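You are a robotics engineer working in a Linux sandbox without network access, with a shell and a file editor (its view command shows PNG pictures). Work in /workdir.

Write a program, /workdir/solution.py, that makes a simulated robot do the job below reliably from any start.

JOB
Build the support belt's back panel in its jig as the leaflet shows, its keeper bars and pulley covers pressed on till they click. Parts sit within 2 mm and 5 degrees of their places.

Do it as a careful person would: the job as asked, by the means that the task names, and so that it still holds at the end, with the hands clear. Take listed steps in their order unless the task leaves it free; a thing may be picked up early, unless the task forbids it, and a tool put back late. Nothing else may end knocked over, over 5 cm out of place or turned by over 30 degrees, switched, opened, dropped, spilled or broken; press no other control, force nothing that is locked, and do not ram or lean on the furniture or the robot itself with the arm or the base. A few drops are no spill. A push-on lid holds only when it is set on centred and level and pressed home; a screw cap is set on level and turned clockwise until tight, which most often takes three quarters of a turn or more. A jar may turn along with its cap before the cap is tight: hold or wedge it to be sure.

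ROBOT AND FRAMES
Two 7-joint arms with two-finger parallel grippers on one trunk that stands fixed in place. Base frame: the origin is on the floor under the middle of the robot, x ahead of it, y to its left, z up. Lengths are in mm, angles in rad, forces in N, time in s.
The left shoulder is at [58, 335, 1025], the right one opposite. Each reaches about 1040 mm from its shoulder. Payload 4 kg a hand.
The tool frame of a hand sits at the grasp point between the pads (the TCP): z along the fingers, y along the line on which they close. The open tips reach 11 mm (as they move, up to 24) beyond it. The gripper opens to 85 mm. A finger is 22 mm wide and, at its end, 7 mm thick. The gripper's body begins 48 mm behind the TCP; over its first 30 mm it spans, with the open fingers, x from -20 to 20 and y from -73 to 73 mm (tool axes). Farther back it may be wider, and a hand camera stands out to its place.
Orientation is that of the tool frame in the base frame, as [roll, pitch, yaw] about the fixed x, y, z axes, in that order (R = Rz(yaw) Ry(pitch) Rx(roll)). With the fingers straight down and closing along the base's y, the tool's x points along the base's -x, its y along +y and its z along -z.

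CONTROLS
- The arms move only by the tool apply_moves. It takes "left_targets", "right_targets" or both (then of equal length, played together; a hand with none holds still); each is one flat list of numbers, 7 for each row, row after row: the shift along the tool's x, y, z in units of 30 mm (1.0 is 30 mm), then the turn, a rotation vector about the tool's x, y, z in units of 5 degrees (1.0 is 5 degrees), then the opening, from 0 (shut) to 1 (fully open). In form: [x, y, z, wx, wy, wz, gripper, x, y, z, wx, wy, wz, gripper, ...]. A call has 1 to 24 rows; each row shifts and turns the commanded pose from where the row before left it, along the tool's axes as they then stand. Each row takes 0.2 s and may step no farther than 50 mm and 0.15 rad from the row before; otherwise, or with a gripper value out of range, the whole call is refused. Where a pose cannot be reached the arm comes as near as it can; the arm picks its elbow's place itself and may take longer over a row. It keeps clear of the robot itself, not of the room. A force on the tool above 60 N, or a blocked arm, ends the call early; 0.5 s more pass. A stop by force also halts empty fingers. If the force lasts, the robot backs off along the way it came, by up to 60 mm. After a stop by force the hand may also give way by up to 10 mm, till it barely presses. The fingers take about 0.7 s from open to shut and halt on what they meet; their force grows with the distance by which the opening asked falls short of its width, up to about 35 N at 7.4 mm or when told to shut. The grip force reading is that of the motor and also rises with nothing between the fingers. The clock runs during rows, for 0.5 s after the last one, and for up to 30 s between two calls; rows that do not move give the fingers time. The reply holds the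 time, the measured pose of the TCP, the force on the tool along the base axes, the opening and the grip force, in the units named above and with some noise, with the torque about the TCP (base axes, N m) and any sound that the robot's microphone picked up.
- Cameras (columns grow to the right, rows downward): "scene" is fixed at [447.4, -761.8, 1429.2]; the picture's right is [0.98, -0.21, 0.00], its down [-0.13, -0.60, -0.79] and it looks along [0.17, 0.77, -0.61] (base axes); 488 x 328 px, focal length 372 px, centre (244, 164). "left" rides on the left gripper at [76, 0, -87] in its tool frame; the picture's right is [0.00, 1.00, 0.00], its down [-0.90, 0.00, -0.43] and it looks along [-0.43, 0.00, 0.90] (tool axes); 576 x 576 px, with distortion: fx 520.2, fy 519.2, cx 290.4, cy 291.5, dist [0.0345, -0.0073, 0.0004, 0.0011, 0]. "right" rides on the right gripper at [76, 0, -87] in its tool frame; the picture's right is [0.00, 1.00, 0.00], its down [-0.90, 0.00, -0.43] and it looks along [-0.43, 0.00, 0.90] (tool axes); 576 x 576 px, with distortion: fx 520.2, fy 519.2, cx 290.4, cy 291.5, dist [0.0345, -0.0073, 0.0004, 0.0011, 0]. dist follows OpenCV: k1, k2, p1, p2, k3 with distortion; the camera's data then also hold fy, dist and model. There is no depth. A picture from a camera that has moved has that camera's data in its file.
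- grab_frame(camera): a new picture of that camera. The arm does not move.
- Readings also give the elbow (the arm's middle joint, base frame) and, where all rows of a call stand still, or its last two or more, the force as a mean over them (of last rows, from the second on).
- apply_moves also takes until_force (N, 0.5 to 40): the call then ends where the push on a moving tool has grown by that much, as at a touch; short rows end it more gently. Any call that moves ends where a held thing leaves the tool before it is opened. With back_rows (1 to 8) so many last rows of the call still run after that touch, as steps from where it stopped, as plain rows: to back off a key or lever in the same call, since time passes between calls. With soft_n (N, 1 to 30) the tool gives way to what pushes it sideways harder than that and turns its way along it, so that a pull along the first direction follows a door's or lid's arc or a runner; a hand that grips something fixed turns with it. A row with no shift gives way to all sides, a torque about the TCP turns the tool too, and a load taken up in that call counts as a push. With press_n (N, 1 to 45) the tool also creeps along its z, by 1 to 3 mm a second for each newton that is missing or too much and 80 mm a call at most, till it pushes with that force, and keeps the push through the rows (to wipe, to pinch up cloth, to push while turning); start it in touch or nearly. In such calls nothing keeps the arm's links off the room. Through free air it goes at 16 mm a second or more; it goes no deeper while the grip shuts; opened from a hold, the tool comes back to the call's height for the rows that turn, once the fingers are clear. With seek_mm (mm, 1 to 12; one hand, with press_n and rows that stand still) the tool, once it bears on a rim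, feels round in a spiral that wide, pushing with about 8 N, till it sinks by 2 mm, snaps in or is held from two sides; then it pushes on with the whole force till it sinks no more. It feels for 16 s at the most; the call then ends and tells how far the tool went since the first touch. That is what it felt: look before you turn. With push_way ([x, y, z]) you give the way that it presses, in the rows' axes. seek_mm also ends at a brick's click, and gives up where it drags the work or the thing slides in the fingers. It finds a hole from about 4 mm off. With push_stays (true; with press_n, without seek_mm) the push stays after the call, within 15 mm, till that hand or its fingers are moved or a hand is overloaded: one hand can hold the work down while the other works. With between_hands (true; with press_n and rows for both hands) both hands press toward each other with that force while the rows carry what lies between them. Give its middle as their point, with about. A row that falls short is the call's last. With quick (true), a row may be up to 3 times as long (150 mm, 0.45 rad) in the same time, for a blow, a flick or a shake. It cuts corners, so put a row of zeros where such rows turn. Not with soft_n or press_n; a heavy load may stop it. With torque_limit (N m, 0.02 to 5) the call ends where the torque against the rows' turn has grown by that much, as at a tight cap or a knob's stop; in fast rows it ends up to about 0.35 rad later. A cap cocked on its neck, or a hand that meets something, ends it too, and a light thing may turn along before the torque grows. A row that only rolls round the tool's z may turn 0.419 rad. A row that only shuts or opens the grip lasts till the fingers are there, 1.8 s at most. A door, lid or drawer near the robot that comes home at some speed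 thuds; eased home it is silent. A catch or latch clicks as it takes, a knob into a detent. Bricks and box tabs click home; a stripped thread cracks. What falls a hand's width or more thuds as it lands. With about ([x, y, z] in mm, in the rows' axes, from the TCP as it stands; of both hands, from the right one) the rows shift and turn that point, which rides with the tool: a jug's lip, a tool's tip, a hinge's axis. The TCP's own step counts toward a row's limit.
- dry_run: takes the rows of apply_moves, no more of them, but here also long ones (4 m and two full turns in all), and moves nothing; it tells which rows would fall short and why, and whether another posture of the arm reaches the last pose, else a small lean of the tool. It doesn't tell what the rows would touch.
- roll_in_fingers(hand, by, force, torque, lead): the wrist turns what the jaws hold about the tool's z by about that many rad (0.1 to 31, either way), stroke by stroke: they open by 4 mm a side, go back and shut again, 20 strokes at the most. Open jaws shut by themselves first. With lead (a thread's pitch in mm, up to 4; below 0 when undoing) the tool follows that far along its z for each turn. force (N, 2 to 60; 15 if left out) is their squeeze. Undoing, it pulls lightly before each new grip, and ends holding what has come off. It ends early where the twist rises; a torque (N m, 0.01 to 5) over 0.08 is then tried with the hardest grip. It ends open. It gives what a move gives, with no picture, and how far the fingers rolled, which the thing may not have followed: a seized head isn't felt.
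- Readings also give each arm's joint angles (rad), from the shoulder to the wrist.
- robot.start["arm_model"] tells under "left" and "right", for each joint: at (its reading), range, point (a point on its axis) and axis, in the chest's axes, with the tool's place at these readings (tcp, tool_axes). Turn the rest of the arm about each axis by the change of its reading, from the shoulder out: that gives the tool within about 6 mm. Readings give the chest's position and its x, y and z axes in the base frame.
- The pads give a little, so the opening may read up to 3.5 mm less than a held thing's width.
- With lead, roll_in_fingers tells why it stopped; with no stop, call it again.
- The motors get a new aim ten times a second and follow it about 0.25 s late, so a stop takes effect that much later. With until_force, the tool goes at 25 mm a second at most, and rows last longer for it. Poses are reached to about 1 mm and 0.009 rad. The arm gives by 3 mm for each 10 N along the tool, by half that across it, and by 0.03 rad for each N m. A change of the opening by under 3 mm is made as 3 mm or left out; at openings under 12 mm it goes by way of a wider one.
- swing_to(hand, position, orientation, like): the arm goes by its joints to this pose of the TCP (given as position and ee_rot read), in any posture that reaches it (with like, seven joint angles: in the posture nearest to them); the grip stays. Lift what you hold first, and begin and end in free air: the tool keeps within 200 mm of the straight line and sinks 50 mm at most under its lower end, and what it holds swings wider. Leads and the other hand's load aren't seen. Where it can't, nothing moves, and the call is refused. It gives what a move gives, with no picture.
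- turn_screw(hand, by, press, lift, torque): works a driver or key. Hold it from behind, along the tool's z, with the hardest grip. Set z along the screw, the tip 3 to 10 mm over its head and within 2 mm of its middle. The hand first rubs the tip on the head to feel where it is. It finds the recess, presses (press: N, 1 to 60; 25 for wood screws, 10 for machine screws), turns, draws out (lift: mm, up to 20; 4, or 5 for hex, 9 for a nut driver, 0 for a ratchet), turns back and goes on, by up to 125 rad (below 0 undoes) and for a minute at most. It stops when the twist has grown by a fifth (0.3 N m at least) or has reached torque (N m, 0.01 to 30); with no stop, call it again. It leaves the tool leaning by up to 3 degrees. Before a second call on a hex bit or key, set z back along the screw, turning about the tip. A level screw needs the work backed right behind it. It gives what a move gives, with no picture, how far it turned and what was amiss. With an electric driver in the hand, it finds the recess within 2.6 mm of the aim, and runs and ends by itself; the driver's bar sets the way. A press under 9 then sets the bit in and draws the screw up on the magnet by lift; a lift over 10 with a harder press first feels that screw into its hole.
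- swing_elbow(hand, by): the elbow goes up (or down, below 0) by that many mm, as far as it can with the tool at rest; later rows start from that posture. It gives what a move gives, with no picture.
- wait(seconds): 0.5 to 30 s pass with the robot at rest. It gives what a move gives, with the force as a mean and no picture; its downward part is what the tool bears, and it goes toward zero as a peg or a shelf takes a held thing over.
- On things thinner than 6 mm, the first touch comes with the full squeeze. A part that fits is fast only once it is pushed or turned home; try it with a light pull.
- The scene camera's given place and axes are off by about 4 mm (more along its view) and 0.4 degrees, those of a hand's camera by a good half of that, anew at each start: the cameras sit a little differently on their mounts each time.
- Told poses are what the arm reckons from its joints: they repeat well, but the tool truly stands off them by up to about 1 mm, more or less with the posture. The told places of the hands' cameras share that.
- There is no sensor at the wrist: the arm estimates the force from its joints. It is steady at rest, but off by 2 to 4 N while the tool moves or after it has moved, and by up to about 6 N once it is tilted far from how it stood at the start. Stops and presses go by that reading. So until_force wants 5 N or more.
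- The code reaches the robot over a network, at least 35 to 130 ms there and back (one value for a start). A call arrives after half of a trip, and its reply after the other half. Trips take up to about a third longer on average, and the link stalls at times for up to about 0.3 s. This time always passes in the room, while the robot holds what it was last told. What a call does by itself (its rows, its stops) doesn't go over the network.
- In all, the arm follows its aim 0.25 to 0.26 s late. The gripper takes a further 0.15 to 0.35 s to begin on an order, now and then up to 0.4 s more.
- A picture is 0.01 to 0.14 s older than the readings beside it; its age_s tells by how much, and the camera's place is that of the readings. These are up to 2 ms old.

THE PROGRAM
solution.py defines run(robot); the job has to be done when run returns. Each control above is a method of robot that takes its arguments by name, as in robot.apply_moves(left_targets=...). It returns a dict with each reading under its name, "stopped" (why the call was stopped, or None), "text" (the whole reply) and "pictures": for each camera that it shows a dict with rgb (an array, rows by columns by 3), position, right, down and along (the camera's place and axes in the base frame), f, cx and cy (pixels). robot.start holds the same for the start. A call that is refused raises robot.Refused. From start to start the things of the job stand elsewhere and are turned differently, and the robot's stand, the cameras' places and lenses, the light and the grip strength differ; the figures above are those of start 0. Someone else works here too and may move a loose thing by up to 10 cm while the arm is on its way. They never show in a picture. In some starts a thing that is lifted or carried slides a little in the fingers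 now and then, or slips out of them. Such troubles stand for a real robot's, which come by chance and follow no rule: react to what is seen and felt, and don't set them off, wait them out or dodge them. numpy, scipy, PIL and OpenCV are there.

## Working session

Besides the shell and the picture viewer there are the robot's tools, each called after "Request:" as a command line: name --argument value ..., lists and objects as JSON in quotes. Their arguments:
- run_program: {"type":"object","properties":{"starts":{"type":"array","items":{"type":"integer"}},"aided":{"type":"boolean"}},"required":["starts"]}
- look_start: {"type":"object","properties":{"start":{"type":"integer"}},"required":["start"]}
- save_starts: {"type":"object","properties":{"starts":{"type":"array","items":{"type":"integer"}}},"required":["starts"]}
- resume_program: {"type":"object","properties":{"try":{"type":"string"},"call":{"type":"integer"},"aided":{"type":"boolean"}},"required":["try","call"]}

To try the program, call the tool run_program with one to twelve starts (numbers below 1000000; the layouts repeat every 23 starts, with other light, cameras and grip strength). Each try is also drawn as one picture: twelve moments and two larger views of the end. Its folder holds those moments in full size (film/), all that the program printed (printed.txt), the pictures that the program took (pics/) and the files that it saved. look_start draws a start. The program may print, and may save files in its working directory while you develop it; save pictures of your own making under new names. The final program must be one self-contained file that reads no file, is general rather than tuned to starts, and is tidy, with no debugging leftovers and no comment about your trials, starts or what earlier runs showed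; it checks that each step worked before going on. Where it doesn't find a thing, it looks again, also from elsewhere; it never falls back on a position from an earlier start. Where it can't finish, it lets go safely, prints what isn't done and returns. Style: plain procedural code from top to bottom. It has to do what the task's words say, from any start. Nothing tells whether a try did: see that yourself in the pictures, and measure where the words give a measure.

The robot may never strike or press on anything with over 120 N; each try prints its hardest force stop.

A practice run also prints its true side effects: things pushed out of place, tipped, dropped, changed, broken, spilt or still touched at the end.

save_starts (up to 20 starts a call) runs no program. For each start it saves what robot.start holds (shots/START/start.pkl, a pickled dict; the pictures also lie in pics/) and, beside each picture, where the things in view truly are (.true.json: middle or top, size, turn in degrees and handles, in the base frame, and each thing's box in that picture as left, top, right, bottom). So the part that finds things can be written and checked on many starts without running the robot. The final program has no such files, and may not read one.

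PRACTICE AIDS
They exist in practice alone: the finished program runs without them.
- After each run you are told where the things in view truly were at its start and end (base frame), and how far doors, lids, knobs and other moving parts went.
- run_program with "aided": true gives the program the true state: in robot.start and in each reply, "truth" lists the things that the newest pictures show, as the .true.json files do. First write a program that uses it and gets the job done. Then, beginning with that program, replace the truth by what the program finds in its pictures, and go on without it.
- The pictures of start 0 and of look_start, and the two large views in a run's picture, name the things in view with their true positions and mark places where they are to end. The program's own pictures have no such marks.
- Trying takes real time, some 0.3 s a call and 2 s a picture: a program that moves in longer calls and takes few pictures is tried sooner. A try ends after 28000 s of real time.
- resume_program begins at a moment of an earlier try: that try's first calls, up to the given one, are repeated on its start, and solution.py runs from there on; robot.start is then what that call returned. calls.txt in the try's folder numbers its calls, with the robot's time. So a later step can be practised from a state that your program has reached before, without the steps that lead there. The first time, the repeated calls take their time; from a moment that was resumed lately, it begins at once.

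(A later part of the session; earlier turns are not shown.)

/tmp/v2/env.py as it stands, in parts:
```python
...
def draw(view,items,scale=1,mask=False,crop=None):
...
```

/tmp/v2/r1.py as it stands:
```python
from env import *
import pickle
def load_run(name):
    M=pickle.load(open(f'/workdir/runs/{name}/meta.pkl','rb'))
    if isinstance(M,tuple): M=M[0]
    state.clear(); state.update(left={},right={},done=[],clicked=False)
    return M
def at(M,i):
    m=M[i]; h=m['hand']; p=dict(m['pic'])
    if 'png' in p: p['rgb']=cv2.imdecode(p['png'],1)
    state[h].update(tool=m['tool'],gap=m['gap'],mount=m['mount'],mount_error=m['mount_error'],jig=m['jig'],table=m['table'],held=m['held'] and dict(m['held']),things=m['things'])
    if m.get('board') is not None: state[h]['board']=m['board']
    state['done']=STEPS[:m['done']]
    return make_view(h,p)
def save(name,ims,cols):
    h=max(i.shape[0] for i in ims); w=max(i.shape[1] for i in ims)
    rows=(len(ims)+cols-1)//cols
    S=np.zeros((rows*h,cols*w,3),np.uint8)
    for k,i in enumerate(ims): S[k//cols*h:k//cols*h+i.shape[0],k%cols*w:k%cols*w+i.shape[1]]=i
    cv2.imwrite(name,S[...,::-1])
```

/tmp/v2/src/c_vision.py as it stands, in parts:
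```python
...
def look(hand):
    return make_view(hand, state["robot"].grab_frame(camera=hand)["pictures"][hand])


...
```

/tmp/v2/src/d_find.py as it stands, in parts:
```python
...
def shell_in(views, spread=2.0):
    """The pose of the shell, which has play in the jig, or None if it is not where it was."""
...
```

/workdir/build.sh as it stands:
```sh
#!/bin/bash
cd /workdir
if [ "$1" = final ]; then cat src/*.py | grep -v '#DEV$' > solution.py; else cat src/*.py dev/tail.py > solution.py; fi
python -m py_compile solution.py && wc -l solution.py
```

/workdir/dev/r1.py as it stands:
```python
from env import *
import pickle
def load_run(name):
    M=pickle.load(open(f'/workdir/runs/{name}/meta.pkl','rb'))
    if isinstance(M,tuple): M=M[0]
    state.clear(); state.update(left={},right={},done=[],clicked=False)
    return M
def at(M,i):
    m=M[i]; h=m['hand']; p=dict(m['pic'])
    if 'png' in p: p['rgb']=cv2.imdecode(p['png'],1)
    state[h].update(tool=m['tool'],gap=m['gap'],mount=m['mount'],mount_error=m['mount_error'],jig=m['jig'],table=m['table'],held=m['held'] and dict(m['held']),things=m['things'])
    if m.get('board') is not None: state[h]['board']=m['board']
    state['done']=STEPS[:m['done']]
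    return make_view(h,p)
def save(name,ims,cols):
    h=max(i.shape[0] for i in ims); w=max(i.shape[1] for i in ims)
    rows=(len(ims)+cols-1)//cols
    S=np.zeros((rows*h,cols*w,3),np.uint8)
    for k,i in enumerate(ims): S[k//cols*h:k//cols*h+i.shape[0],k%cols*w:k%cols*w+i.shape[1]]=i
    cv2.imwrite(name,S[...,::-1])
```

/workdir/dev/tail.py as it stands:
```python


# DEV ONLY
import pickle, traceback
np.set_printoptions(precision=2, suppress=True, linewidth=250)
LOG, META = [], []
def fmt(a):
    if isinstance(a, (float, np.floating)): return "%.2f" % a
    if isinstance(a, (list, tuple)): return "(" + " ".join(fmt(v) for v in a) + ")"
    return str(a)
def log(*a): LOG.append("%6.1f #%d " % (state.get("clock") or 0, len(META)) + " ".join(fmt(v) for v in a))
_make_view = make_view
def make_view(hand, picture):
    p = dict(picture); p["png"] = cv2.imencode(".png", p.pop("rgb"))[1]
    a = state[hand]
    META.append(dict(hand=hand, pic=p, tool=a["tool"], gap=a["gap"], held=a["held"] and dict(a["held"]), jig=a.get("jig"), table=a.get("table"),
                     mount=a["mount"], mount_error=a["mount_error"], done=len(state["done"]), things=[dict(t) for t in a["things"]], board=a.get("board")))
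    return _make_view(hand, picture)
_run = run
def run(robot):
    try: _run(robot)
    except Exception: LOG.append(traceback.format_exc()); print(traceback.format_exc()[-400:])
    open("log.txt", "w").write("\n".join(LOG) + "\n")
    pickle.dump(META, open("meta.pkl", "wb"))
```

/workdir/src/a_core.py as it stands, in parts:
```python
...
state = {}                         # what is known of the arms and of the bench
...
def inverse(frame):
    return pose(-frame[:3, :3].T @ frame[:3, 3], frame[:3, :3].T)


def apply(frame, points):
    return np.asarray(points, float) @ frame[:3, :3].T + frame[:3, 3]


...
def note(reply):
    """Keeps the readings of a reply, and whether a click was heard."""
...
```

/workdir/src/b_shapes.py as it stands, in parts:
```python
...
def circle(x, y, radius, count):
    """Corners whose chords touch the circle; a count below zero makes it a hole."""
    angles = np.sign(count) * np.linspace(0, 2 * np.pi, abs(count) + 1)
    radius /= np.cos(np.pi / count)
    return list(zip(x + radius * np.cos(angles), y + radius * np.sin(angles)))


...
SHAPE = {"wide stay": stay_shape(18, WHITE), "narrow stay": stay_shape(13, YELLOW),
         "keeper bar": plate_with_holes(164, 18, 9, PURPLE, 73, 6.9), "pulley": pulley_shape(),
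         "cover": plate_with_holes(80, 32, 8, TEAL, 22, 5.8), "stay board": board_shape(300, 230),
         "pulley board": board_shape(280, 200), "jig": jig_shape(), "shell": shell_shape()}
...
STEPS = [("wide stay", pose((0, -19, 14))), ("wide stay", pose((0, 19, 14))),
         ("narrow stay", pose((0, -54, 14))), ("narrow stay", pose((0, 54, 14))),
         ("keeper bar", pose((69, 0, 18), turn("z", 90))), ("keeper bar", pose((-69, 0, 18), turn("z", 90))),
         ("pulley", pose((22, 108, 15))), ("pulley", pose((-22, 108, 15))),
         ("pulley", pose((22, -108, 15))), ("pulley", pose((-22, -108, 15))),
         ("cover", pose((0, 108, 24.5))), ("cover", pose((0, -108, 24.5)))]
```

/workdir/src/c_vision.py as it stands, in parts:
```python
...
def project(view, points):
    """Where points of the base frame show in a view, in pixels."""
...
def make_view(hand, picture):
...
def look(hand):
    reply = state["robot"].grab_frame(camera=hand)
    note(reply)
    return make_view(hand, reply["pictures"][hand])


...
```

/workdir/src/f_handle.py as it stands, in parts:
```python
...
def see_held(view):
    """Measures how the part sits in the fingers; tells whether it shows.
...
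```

Request:
run_program --starts '[0,7,9]'

```text
start 0: the program ran to its end; ended at 17 s after 7 calls; force stops 0; side effects: none; picture: runs/014_start0/film.png
truly, at the start (base frame, mm): wide stay middle [621.0, 396.0, 755.0], turned -86.0 degrees; wide stay middle [615.0, 310.0, 755.0], turned -87.0 degrees; narrow stay middle [612.0, 364.0, 755.0], turned -87.0 degrees; narrow stay middle [618.0, 258.0, 755.0], turned -87.0 degrees; lace pulley middle [763.0, -177.0, 751.0], turned -161.0 degrees; lace pulley middle [577.0, -254.0, 752.0], turned -136.0 degrees; lace pulley middle [595.0, -308.0, 752.0], turned -139.0 degrees; lace pulley middle [574.0, -183.0, 752.0], turned 64.0 degrees; keeper bar middle [733.0, 345.0, 752.0], turned -87.0 degrees; pulley cover middle [674.0, -248.0, 752.0], turned -79.0 degrees; keeper bar middle [811.0, 409.0, 752.0], turned 109.0 degrees; pulley cover middle [743.0, -334.0, 752.0], turned 145.0 degrees; stay board middle [668.0, 341.0, 744.0], turned -87.0 degrees; pulley board middle [690.0, -280.0, 744.0], turned -90.0 degrees
truly, at the end (base frame, mm): wide stay middle [621.0, 396.0, 755.0], turned -86.0 degrees; wide stay middle [615.0, 310.0, 755.0], turned -87.0 degrees; narrow stay middle [612.0, 364.0, 755.0], turned -87.0 degrees; narrow stay middle [618.0, 258.0, 755.0], turned -87.0 degrees; lace pulley middle [763.0, -177.0, 751.0], turned -161.0 degrees; lace pulley middle [577.0, -254.0, 752.0], turned -136.0 degrees; lace pulley middle [595.0, -308.0, 752.0], turned -139.0 degrees; lace pulley middle [574.0, -183.0, 752.0], turned 64.0 degrees; keeper bar middle [733.0, 345.0, 752.0], turned -87.0 degrees; pulley cover middle [674.0, -248.0, 752.0], turned -79.0 degrees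; keeper bar middle [811.0, 409.0, 752.0], turned 109.0 degrees; pulley cover middle [743.0, -334.0, 752.0], turned 145.0 degrees; stay board middle [668.0, 341.0, 744.0], turned -87.0 degrees; back shell middle [720.0, 5.0, 760.0], turned -90.0 degrees; panel jig middle [720.0, 5.0, 748.0], turned -90.0 degrees; leaflet middle [964.0, 12.0, 873.0], turned -90.0 degrees
^^^^^^^^^^^^^^^^^
  File "solution.py", line 618, in find_jig
    view = blot_held(look(hand))
                     ~~~~^^^^^^
  File "solution.py", line 434, in look
    note(reply)
    ~~~~^^^^^^^
  File "solution.py", line 135, in note
    axes = Rotation.from_euler("xyz", reply[hand + "_ee_rot"]).as_matrix()
                                      ~~~~~^^^^^^^^^^^^^^^^^^
KeyError: 'left_ee_rot'

start 7: the program ran to its end; ended at 17 s after 7 calls; force stops 0; side effects: none; picture: runs/014_start7/film.png
truly, at the start (base frame, mm): wide stay middle [632.0, 358.0, 755.0], turned -84.0 degrees; wide stay middle [644.0, 250.0, 755.0], turned -84.0 degrees; narrow stay middle [638.0, 304.0, 755.0], turned -84.0 degrees; narrow stay middle [649.0, 199.0, 755.0], turned -84.0 degrees; lace pulley middle [705.0, -233.0, 752.0], turned -79.0 degrees; lace pulley middle [563.0, -384.0, 752.0], turned 104.0 degrees; lace pulley middle [546.0, -248.0, 751.0], turned 101.0 degrees; lace pulley middle [715.0, -384.0, 752.0], turned -138.0 degrees; keeper bar middle [760.0, 291.0, 752.0], turned -84.0 degrees; pulley cover middle [810.0, -283.0, 752.0], turned -32.0 degrees; keeper bar middle [805.0, 333.0, 752.0], turned 107.0 degrees; pulley cover middle [638.0, -278.0, 752.0], turned -141.0 degrees; stay board middle [695.0, 284.0, 744.0], turned -84.0 degrees; pulley board middle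 [690.0, -330.0, 744.0], turned -90.0 degrees; back shell middle [720.0, -45.0, 760.0], turned -90.0 degrees; panel jig middle [720.0, -45.0, 748.0], turned -90.0 degrees
truly, at the end (base frame, mm): wide stay middle [632.0, 358.0, 755.0], turned -84.0 degrees; wide stay middle [644.0, 250.0, 755.0], turned -84.0 degrees; narrow stay middle [638.0, 304.0, 755.0], turned -84.0 degrees; narrow stay middle [649.0, 199.0, 755.0], turned -84.0 degrees; lace pulley middle [705.0, -233.0, 752.0], turned -79.0 degrees; lace pulley middle [563.0, -384.0, 752.0], turned 104.0 degrees; lace pulley middle [546.0, -248.0, 751.0], turned 101.0 degrees; lace pulley middle [715.0, -384.0, 752.0], turned -138.0 degrees; keeper bar middle [760.0, 291.0, 752.0], turned -84.0 degrees; pulley cover middle [810.0, -283.0, 752.0], turned -32.0 degrees; keeper bar middle [805.0, 333.0, 752.0], turned 107.0 degrees; pulley cover middle [638.0, -278.0, 752.0], turned -141.0 degrees; stay board middle [695.0, 284.0, 744.0], turned -84.0 degrees; back shell middle [720.0, -45.0, 760.0], turned -90.0 degrees; panel jig middle [720.0, -45.0, 748.0], turned -90.0 degrees; leaflet middle [989.0, -68.0, 873.0], turned -91.0 degrees
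^^^^^^^^^^^^^^^^^
  File "solution.py", line 618, in find_jig
    view = blot_held(look(hand))
                     ~~~~^^^^^^
  File "solution.py", line 434, in look
    note(reply)
    ~~~~^^^^^^^
  File "solution.py", line 135, in note
    axes = Rotation.from_euler("xyz", reply[hand + "_ee_rot"]).as_matrix()
                                      ~~~~~^^^^^^^^^^^^^^^^^^
KeyError: 'left_ee_rot'

start 9: the program ran to its end; ended at 17 s after 7 calls; force stops 0; side effects: none; picture: runs/014_start9/film.png
truly, at the start (base frame, mm): wide stay middle [609.0, 456.0, 755.0], turned -91.0 degrees; wide stay middle [608.0, 348.0, 755.0], turned -91.0 degrees; narrow stay middle [608.0, 402.0, 755.0], turned -91.0 degrees; narrow stay middle [607.0, 296.0, 755.0], turned -91.0 degrees; lace pulley middle [659.0, -152.0, 752.0], turned -126.0 degrees; lace pulley middle [560.0, -225.0, 752.0], turned 179.0 degrees; lace pulley middle [639.0, -263.0, 752.0], turned -100.0 degrees; lace pulley middle [583.0, -137.0, 752.0], turned 116.0 degrees; keeper bar middle [728.0, 375.0, 752.0], turned -91.0 degrees; pulley cover middle [717.0, -225.0, 752.0], turned -5.0 degrees; keeper bar middle [784.0, 465.0, 752.0], turned 99.0 degrees; pulley cover middle [811.0, -270.0, 752.0], turned -110.0 degrees; pulley board middle [690.0, -228.0, 744.0], turned -95.0 degrees
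truly, at the end (base frame, mm): wide stay middle [609.0, 456.0, 755.0], turned -91.0 degrees; wide stay middle [608.0, 348.0, 755.0], turned -91.0 degrees; narrow stay middle [608.0, 402.0, 755.0], turned -91.0 degrees; narrow stay middle [607.0, 296.0, 755.0], turned -91.0 degrees; lace pulley middle [659.0, -152.0, 752.0], turned -126.0 degrees; lace pulley middle [560.0, -225.0, 752.0], turned 179.0 degrees; lace pulley middle [639.0, -263.0, 752.0], turned -100.0 degrees; lace pulley middle [583.0, -137.0, 752.0], turned 116.0 degrees; keeper bar middle [728.0, 375.0, 752.0], turned -91.0 degrees; pulley cover middle [717.0, -225.0, 752.0], turned -5.0 degrees; keeper bar middle [784.0, 465.0, 752.0], turned 99.0 degrees; pulley cover middle [811.0, -270.0, 752.0], turned -110.0 degrees; stay board middle [663.0, 376.0, 744.0], turned -91.0 degrees; back shell middle [720.0, 55.0, 760.0], turned -90.0 degrees; panel jig middle [720.0, 55.0, 748.0], turned -90.0 degrees; leaflet middle [977.0, 23.0, 873.0], turned -85.0 degrees
^^^^^^^^^^^^^^^^^
  File "solution.py", line 618, in find_jig
    view = blot_held(look(hand))
                     ~~~~^^^^^^
  File "solution.py", line 434, in look
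    note(reply)
    ~~~~^^^^^^^
  File "solution.py", line 135, in note
    axes = Rotation.from_euler("xyz", reply[hand + "_ee_rot"]).as_matrix()
                                      ~~~~~^^^^^^^^^^^^^^^^^^
KeyError: 'left_ee_rot'
```

```bash
cd /workdir && python - <<'EOF'
def sub(p,a,b,n=1):
    s=open(p).read(); assert s.count(a)>=1,(p,a); open(p,'w').write(s.replace(a,b))
sub('src/c_vision.py','''    reply = state["robot"].grab_frame(camera=hand)
    note(reply)
    return make_view(hand, reply["pictures"][hand])
''','''    return make_view(hand, state["robot"].grab_frame(camera=hand)["pictures"][hand])
''')
EOF
./build.sh; cat > lg.sh <<'EOF'
#!/bin/bash
# lg.sh RUN : the short log
grep -v " survey \| move \| shell \| hover \| gripped \| touch " /workdir/runs/$1/log.txt | cut -c1-170
EOF
chmod +x lg.sh
```

```text
1342 solution.py
```

Request:
run_program --starts '[0]'

```text
start 0: the program ran to its end; ended at 547 s after 375 calls; force stops 0; side effects: none; picture: runs/015_start0/film.png
truly, at the start (base frame, mm): wide stay middle [621.0, 396.0, 755.0], turned -86.0 degrees; wide stay middle [615.0, 310.0, 755.0], turned -87.0 degrees; narrow stay middle [612.0, 364.0, 755.0], turned -87.0 degrees; narrow stay middle [618.0, 258.0, 755.0], turned -87.0 degrees; lace pulley middle [763.0, -177.0, 751.0], turned -161.0 degrees; lace pulley middle [577.0, -254.0, 752.0], turned -136.0 degrees; lace pulley middle [595.0, -308.0, 752.0], turned -139.0 degrees; lace pulley middle [574.0, -183.0, 752.0], turned 64.0 degrees; keeper bar middle [733.0, 345.0, 752.0], turned -87.0 degrees; pulley cover middle [674.0, -248.0, 752.0], turned -79.0 degrees; keeper bar middle [811.0, 409.0, 752.0], turned 109.0 degrees; pulley cover middle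 [743.0, -334.0, 752.0], turned 145.0 degrees; stay board middle [668.0, 341.0, 744.0], turned -87.0 degrees; pulley board middle [690.0, -280.0, 744.0], turned -90.0 degrees
truly, at the end (base frame, mm): wide stay middle [720.0, 23.0, 761.0], turned -90.0 degrees; wide stay middle [720.0, -15.0, 761.0], turned -90.0 degrees; narrow stay middle [719.0, -50.0, 761.0], turned -90.0 degrees; narrow stay middle [720.0, 58.0, 761.0], turned -90.0 degrees; lace pulley middle [697.0, -103.0, 759.0], turned 139.0 degrees; keeper bar middle [788.0, 4.0, 763.0], turned -90.0 degrees; pulley cover middle [720.0, 112.0, 769.0], turned -90.0 degrees; keeper bar middle [650.0, 5.0, 763.0], turned 90.0 degrees; pulley cover middle [719.0, -104.0, 769.0], turned 90.0 degrees; stay board middle [668.0, 341.0, 744.0], turned -87.0 degrees; pulley board middle [690.0, -280.0, 744.0], turned -90.0 degrees
The back panel is built.
```

```bash
cd /workdir; ./lg.sh 015_start0
```

```text
  31.7 #6 calibrate right [720.14   4.28 739.41] 0.90 [ 1.81  0.82 -7.78 -0.   -0.   -0.01]
  38.3 #6 pressed 0.24 739.65 [-0.1  0.7  7.5]
  40.6 #6 calibrate right [720.13   4.28 739.64] [ 1.82  0.8  -8.   -0.   -0.   -0.01]
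  62.7 #12 calibrate left [719.46   4.38 738.59] 0.84 [-2.66  1.11  2.1   0.    0.   -0.  ]
  68.9 #12 pressed 1.26 739.85 [0.3 1.7 7. ]
  71.2 #12 calibrate left [719.41   4.38 739.82] [-2.69  1.02  0.89  0.    0.    0.  ]
  71.2 #12 ===== wide stay [  0. -19.  14.]
  83.0 #15 part [614.52 310.05 747.85] 3.26 0.00 (0.33 True 30 [ 0.42 -0.   -0.91 -3.85  0.   33.5 ])
  96.1 #17 held [0.24 0.56 0.  ] [-0.  -0.  -0.1] 0.97 loose z 0.7 pitch 0.1 
  98.2 #18 held [0. 0. 0.] [-0.   -0.   -0.01] 0.97 loose z 1.0 pitch 0.4 
 100.2 #18 insert wide stay 0 short 1.9 [ 0.37 -0.51] [-0.1  0.3  4.1]
 101.4 #19 held [-1.24 -0.03 -0.  ] [-0.  0.  0.] 0.98 loose z 0.7 pitch 1.7 
 103.5 #19 insert wide stay 1 short 0.1 [ 0.34 -0.28] [0.2 0.  2.1]
 109.9 #21 misfit wide stay [ 0.61 -0.35 -0.28] [0.62 0.42 0.38] 0.95
 109.9 #21 ===== wide stay [ 0. 19. 14.]
 121.5 #24 part [620.38 396.4  747.85] 3.96 0.00 (1.31 True 30 [ 0.42 -0.   -0.91 -3.85  0.   35.  ])
 134.5 #26 held [0.35 0.52 0.  ] [-0.   -0.   -0.05] 0.97 loose z 0.2 pitch -1.2 
 136.7 #27 held [0.01 0.01 0.  ] [ 0. -0. -0.] 0.98 loose z 0.2 pitch -1.0 
 138.9 #27 insert wide stay 0 short 0.5 [ 0.36 -0.11] [1.8 0.8 3.6]
 145.8 #29 misfit wide stay [ 0.22 -0.12 -0.24] [0.25 0.28 0.85] 0.93
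 145.8 #29 ===== narrow stay [  0. -54.  14.]
 157.4 #32 part [611.09 363.82 747.85] 3.22 0.00 (0.32 True 25 [ 0.42 -0.   -0.91 -3.88  0.   33.58])
 170.6 #34 held [0.45 0.51 0.  ] [-0.   -0.   -0.32] 0.97 loose z -0.2 pitch -0.7 
 172.7 #35 held [0.02 0.   0.  ] [-0. -0. -0.] 0.97 loose z -0.0 pitch -0.7 
 174.9 #35 insert narrow stay 0 short 0.3 [0.6  0.19] [0.6 1.3 3. ]
 181.6 #37 misfit narrow stay [ 0.4  -0.18  0.4 ] [0.42 0.4  0.7 ] 0.95
 181.6 #37 ===== narrow stay [ 0. 54. 14.]
 192.9 #40 part [617.64 257.99 747.85] 3.22 0.00 (0.33 True 25 [ 0.42 -0.   -0.91 -3.88  0.   33.58])
 203.7 #42 held [0.18 0.51 0.  ] [ 0.   -0.   -0.02] 0.96 loose z 0.1 pitch -1.3 
 205.8 #43 held [0.14 0.   0.  ] [ 0. -0.  0.] 0.96 loose z 0.2 pitch -1.4 
 207.8 #43 insert narrow stay 0 short -0.2 [ 0.29 -0.74] [1.5 1.4 2.7]
 214.3 #45 misfit narrow stay [ 0.4  -0.31  0.13] [0.41 0.32 0.95] 0.95
 214.3 #45 ===== keeper bar [69.  0. 18.]
 225.2 #48 part [732.31 345.14 747.85] -86.76 0.00 (3.06 True 30 [ 0.57 -0.   -0.82 -8.1  -0.   27.56])
 241.5 #50 held [0.28 0.59 0.  ] [ 0.   -0.    0.02] 0.91 loose z 0.3 pitch 0.1 
 243.3 #51 held [0.02 0.   0.  ] [ 0.   -0.   -0.02] 0.91 loose z -0.2 pitch -0.2 
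 246.1 #51 insert keeper bar 0 short 2.8 [0.42 0.15] [ 2.5 -0.5  4.3]
 256.2 #51 press from 2.1 False
 257.9 #51    heard: snap
 257.9 #51 pressed 0 22 [-0.53  0.27  0.84] [ 1.1  0.  20. ] True
 263.7 #53 misfit keeper bar [ 0.36 -0.08  1.49] [0.36 0.11 1.67] 0.83
 263.7 #53 ===== keeper bar [-69.   0.  18.]
 276.6 #56 part [811.   408.45 747.85] -71.35 0.00 (3.01 True 30 [ 0.42  0.06 -0.9  -3.85 -1.52 29.44])
 292.0 #58 held [-0.31  0.61 -0.  ] [-0.   -0.   -0.34] 0.91 loose z -0.5 pitch -0.7 
 293.8 #59 held [-0. -0.  0.] [-0.   -0.   -0.01] 0.90 loose z -0.3 pitch -0.4 
 296.7 #59 insert keeper bar 0 short 1.8 [ 0.59 -0.85] [-0.7  1.5  6.1]
 306.8 #59 press from 2.0 False
 308.6 #59 pressed 0 22 [-0.13 -0.35  1.47] [-1.7  1.2 23. ] False
 308.6 #59 press from 1.5 False
 310.3 #59    heard: snap
 310.3 #59 pressed 0 34 [-0.63  0.15  0.57] [-1.5  1.  34.7] True
 315.1 #61 misfit keeper bar [0.56 0.06 0.84] [0.57 0.18 1.25] 0.85
 321.6 #62 ===== pulley [ 22. 108.  15.]
 329.6 #65 part [ 574.04 -183.27  747.65] -0.01 0.00 (0.26 True 36 [ 0.41  0.11 -0.91 -7.56 -2.02 27.78])
 341.9 #67 held [-0.05  0.14  0.  ] [-0. -0.  0.] 0.79 loose z 1.8 pitch -9.5 
 343.6 #68 held [ 0.   -0.05  0.  ] [ 0. -0. -0.] 0.78 loose z 1.7 pitch -9.4 
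 346.3 #68 insert pulley 0 short 15.1 [0.18 0.51] [ 0.1 -0.8 -0.2]
 347.3 #69 held [ 0.01 -0.    0.  ] [ 0. -0. -0.] 0.77 loose z 1.7 pitch -9.6 
 349.8 #69 insert pulley 1 short 14.5 [-0.1  0.8] [-0.3 -0.7 -0.1]
 350.7 #70 held [ 0.02 -0.02  0.  ] [ 0. -0. -0.] 0.77 loose z 1.7 pitch -9.7 
 353.0 #70 insert pulley 2 short 15.8 [1.38 0.29] [ 0.9 -0.1  0.1]
 353.9 #71 held [-0.01  0.03  0.  ] [ 0. -0. -0.] 0.76 loose z 1.7 pitch -9.7 
 356.3 #71 insert pulley 3 short 14.2 [0.5 0.3] [ 1.1 -0.1 -0.9]
 357.3 #72 held [ 0.01 -0.01  0.  ] [ 0. -0. -0.] 0.76 loose z 1.8 pitch -9.8 
 361.1 #72 insert pulley 4 short 0.1 [-0.66  0.81] [1.2 0.  0.9]
 367.2 #74 misfit pulley [0.51 0.18 0.52] [0.51 0.18 0.72] 0.78
 367.2 #74 ===== pulley [-22. 108.  15.]
 376.0 #77 part [ 576.97 -254.33  747.65] -8.99 0.00 (0.20 True 36 [ 0.41  0.11 -0.91 -7.56 -2.02 27.78])
 388.0 #79 held [0.36 0.11 0.  ] [-0.  0.  0.] 0.79 loose z 2.0 pitch -9.4 
 389.6 #80 held [-0.01 -0.02  0.  ] [ 0. -0. -0.] 0.79 loose z 2.0 pitch -9.6 
 393.4 #80 insert pulley 0 short -0.2 [0.72 0.1 ] [0.3 0.6 1. ]
 400.0 #82 misfit pulley [0.54 0.35 1.62] [0.54 0.36 1.97] 0.77
 400.0 #82 ===== pulley [  22. -108.   15.]
 408.3 #85 part [ 595.02 -308.48  747.65] 9.35 0.00 (0.22 True 36 [ 0.42 -0.   -0.91 -7.82  0.   27.78])
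 419.5 #87 held [ 0.25  0.09 -0.  ] [0. 0. 0.] 0.80 loose z 2.0 pitch -9.3 
 421.1 #88 held [ 0.    0.01 -0.  ] [-0.  0.  0.] 0.80 loose z 2.0 pitch -9.4 
 424.7 #88 insert pulley 0 short -0.4 [-0.12 -0.01] [ 1.  -1.1 -2.2]
 431.3 #90 misfit pulley [ 0.57 -0.02  0.74] [0.57 0.02 0.75] 0.74
 431.3 #90 ===== pulley [ -22. -108.   15.]
 439.5 #93 part [ 762.85 -179.66  746.17] 15.21 34.60 (0.75 True 36 [ 0.21  0.37 -0.91 -3.91 -6.78 27.78])
 453.4 #95 held [0.54 0.1  0.  ] [ 0. -0. -0.] 0.73 loose z 0.5 pitch -4.5 
 455.1 #96 held [-0.24 -0.11  0.  ] [ 0. -0. -0.] 0.72 loose z 1.3 pitch -0.4 
 458.7 #96 insert pulley 0 short 0.4 [0.72 0.59] [-0.6 -0.9  1.5]
 464.9 #98 misfit pulley [ 0.23 -0.11  1.  ] [0.23 0.11 1.13] 0.76
 464.9 #98 ===== cover [  0.  108.   24.5]
 472.8 #101 part [ 674.15 -248.91  747.65] 10.64 0.00 (0.35 True 44 [ 0.42 -0.   -0.91 -3.5   0.   27.26])
 485.1 #103 held [ 0.53 -0.14  0.01] [0.   0.   0.03] 0.90 loose z 0.9 pitch -0.2 
 486.8 #104 held [-0.08 -0.    0.01] [ 0.    0.   -0.02] 0.91 loose z 0.9 pitch -0.1 
 489.4 #104 insert cover 0 short 1.5 [0.1  0.06] [ 0.6 -0.7  1.4]
 497.4 #104 press from 1.3 False
 499.1 #104    heard: snap
 499.1 #104 pressed 0 22 [-0.19 -0.11  0.24] [-1.9 -3.8 21.1] True
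 503.8 #106 misfit cover [0.07 0.21 1.49] [0.14 0.4  2.02] 0.79
 503.8 #106 ===== cover [   0.  -108.    24.5]
 512.7 #109 part [ 742.87 -334.88  747.65] 55.16 0.00 (0.54 True 44 [ 0.42 -0.   -0.91 -3.5   0.   27.26])
 525.9 #111 held [ 0.29 -0.15  0.01] [ 0.    0.   -0.07] 0.91 loose z 0.7 pitch -0.3 
 527.6 #112 held [-0.05  0.03  0.02] [0.   0.   0.01] 0.90 loose z 0.7 pitch -0.3 
 530.0 #112 insert cover 0 short 1.3 [0.76 0.19] [ 0.  -0.4  0.9]
 537.6 #112 press from 1.5 False
 539.4 #112    heard: snap
 539.4 #112 pressed 0 22 [0.13 0.04 0.01] [-2.4 -0.7 22. ] True
 544.1 #114 misfit cover [0.11 0.01 1.23] [0.16 0.13 1.77] 0.81
```

View /workdir/runs/015_start0/film.png

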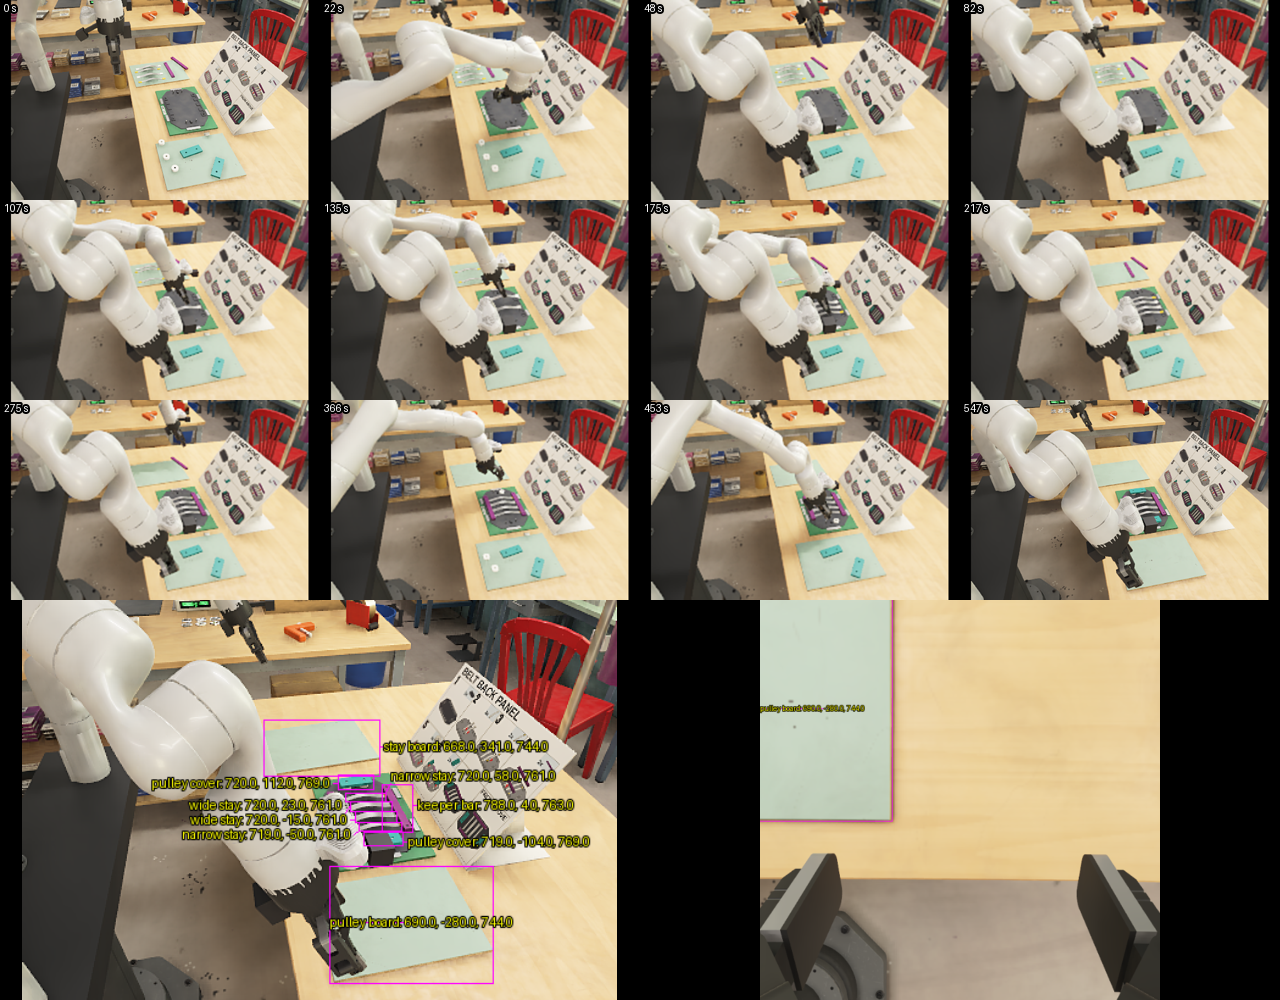

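```bash
cd /workdir && cat > dev/r8.py <<'EOF'
from r1 import *
M=load_run('015_start0')
ims=[]
for i in (67,69,71,79,87,95):
    v=at(M,i)
    see_held(v); J=shell_in([v],1.0); held=state['right']['held']
    seat=STEPS[M[i]['done']][1]
    print(i,'pulley in seat',(inverse(J@seat)@v['tool']@held['pose'])[:3,3], 'held',held['pose'][:3,3],M[i]['gap'])
    im=draw(v,[(SHAPE['pulley'],v['tool']@held['pose'])],scale=5)
    for z in (15,31):
        for p in project(v,apply(J,[(seat[0,3]+x,seat[1,3]+y,z) for x,y in circle(0,0,2.5,12)])): cv2.circle(im,tuple(np.round(((p+.5)*5-.5)*8).astype(int)),12,(0,200,0) if z>20 else (255,255,0),-1,cv2.LINE_AA,3)
    c=project(v,apply(v['tool']@held['pose'],(0,0,9)))*5
    ims.append(cv2.getRectSubPix(im,(560,560),tuple(map(float,c))))
save('/tmp/a.png',ims,3)
EOF
cd dev && python r8.py
```

```text
67 pulley in seat [-0.5   0.84 18.73] held [-4.97  0.09 28.31] 24.0
69 pulley in seat [ 0.06 -0.53 19.06] held [-4.99  0.06 28.3 ] 24.0
71 pulley in seat [ 0.21 -0.21 19.36] held [-4.99  0.08 28.3 ] 24.0
79 pulley in seat [-0.1   0.25 19.2 ] held [-5.43  0.09 28.43] 23.5
87 pulley in seat [-0.29 -0.69 18.75] held [-5.18  0.09 28.95] 23.3
95 pulley in seat [-0.12 -0.2  18.52] held [-4.77 -0.02 28.91] 23.5
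```

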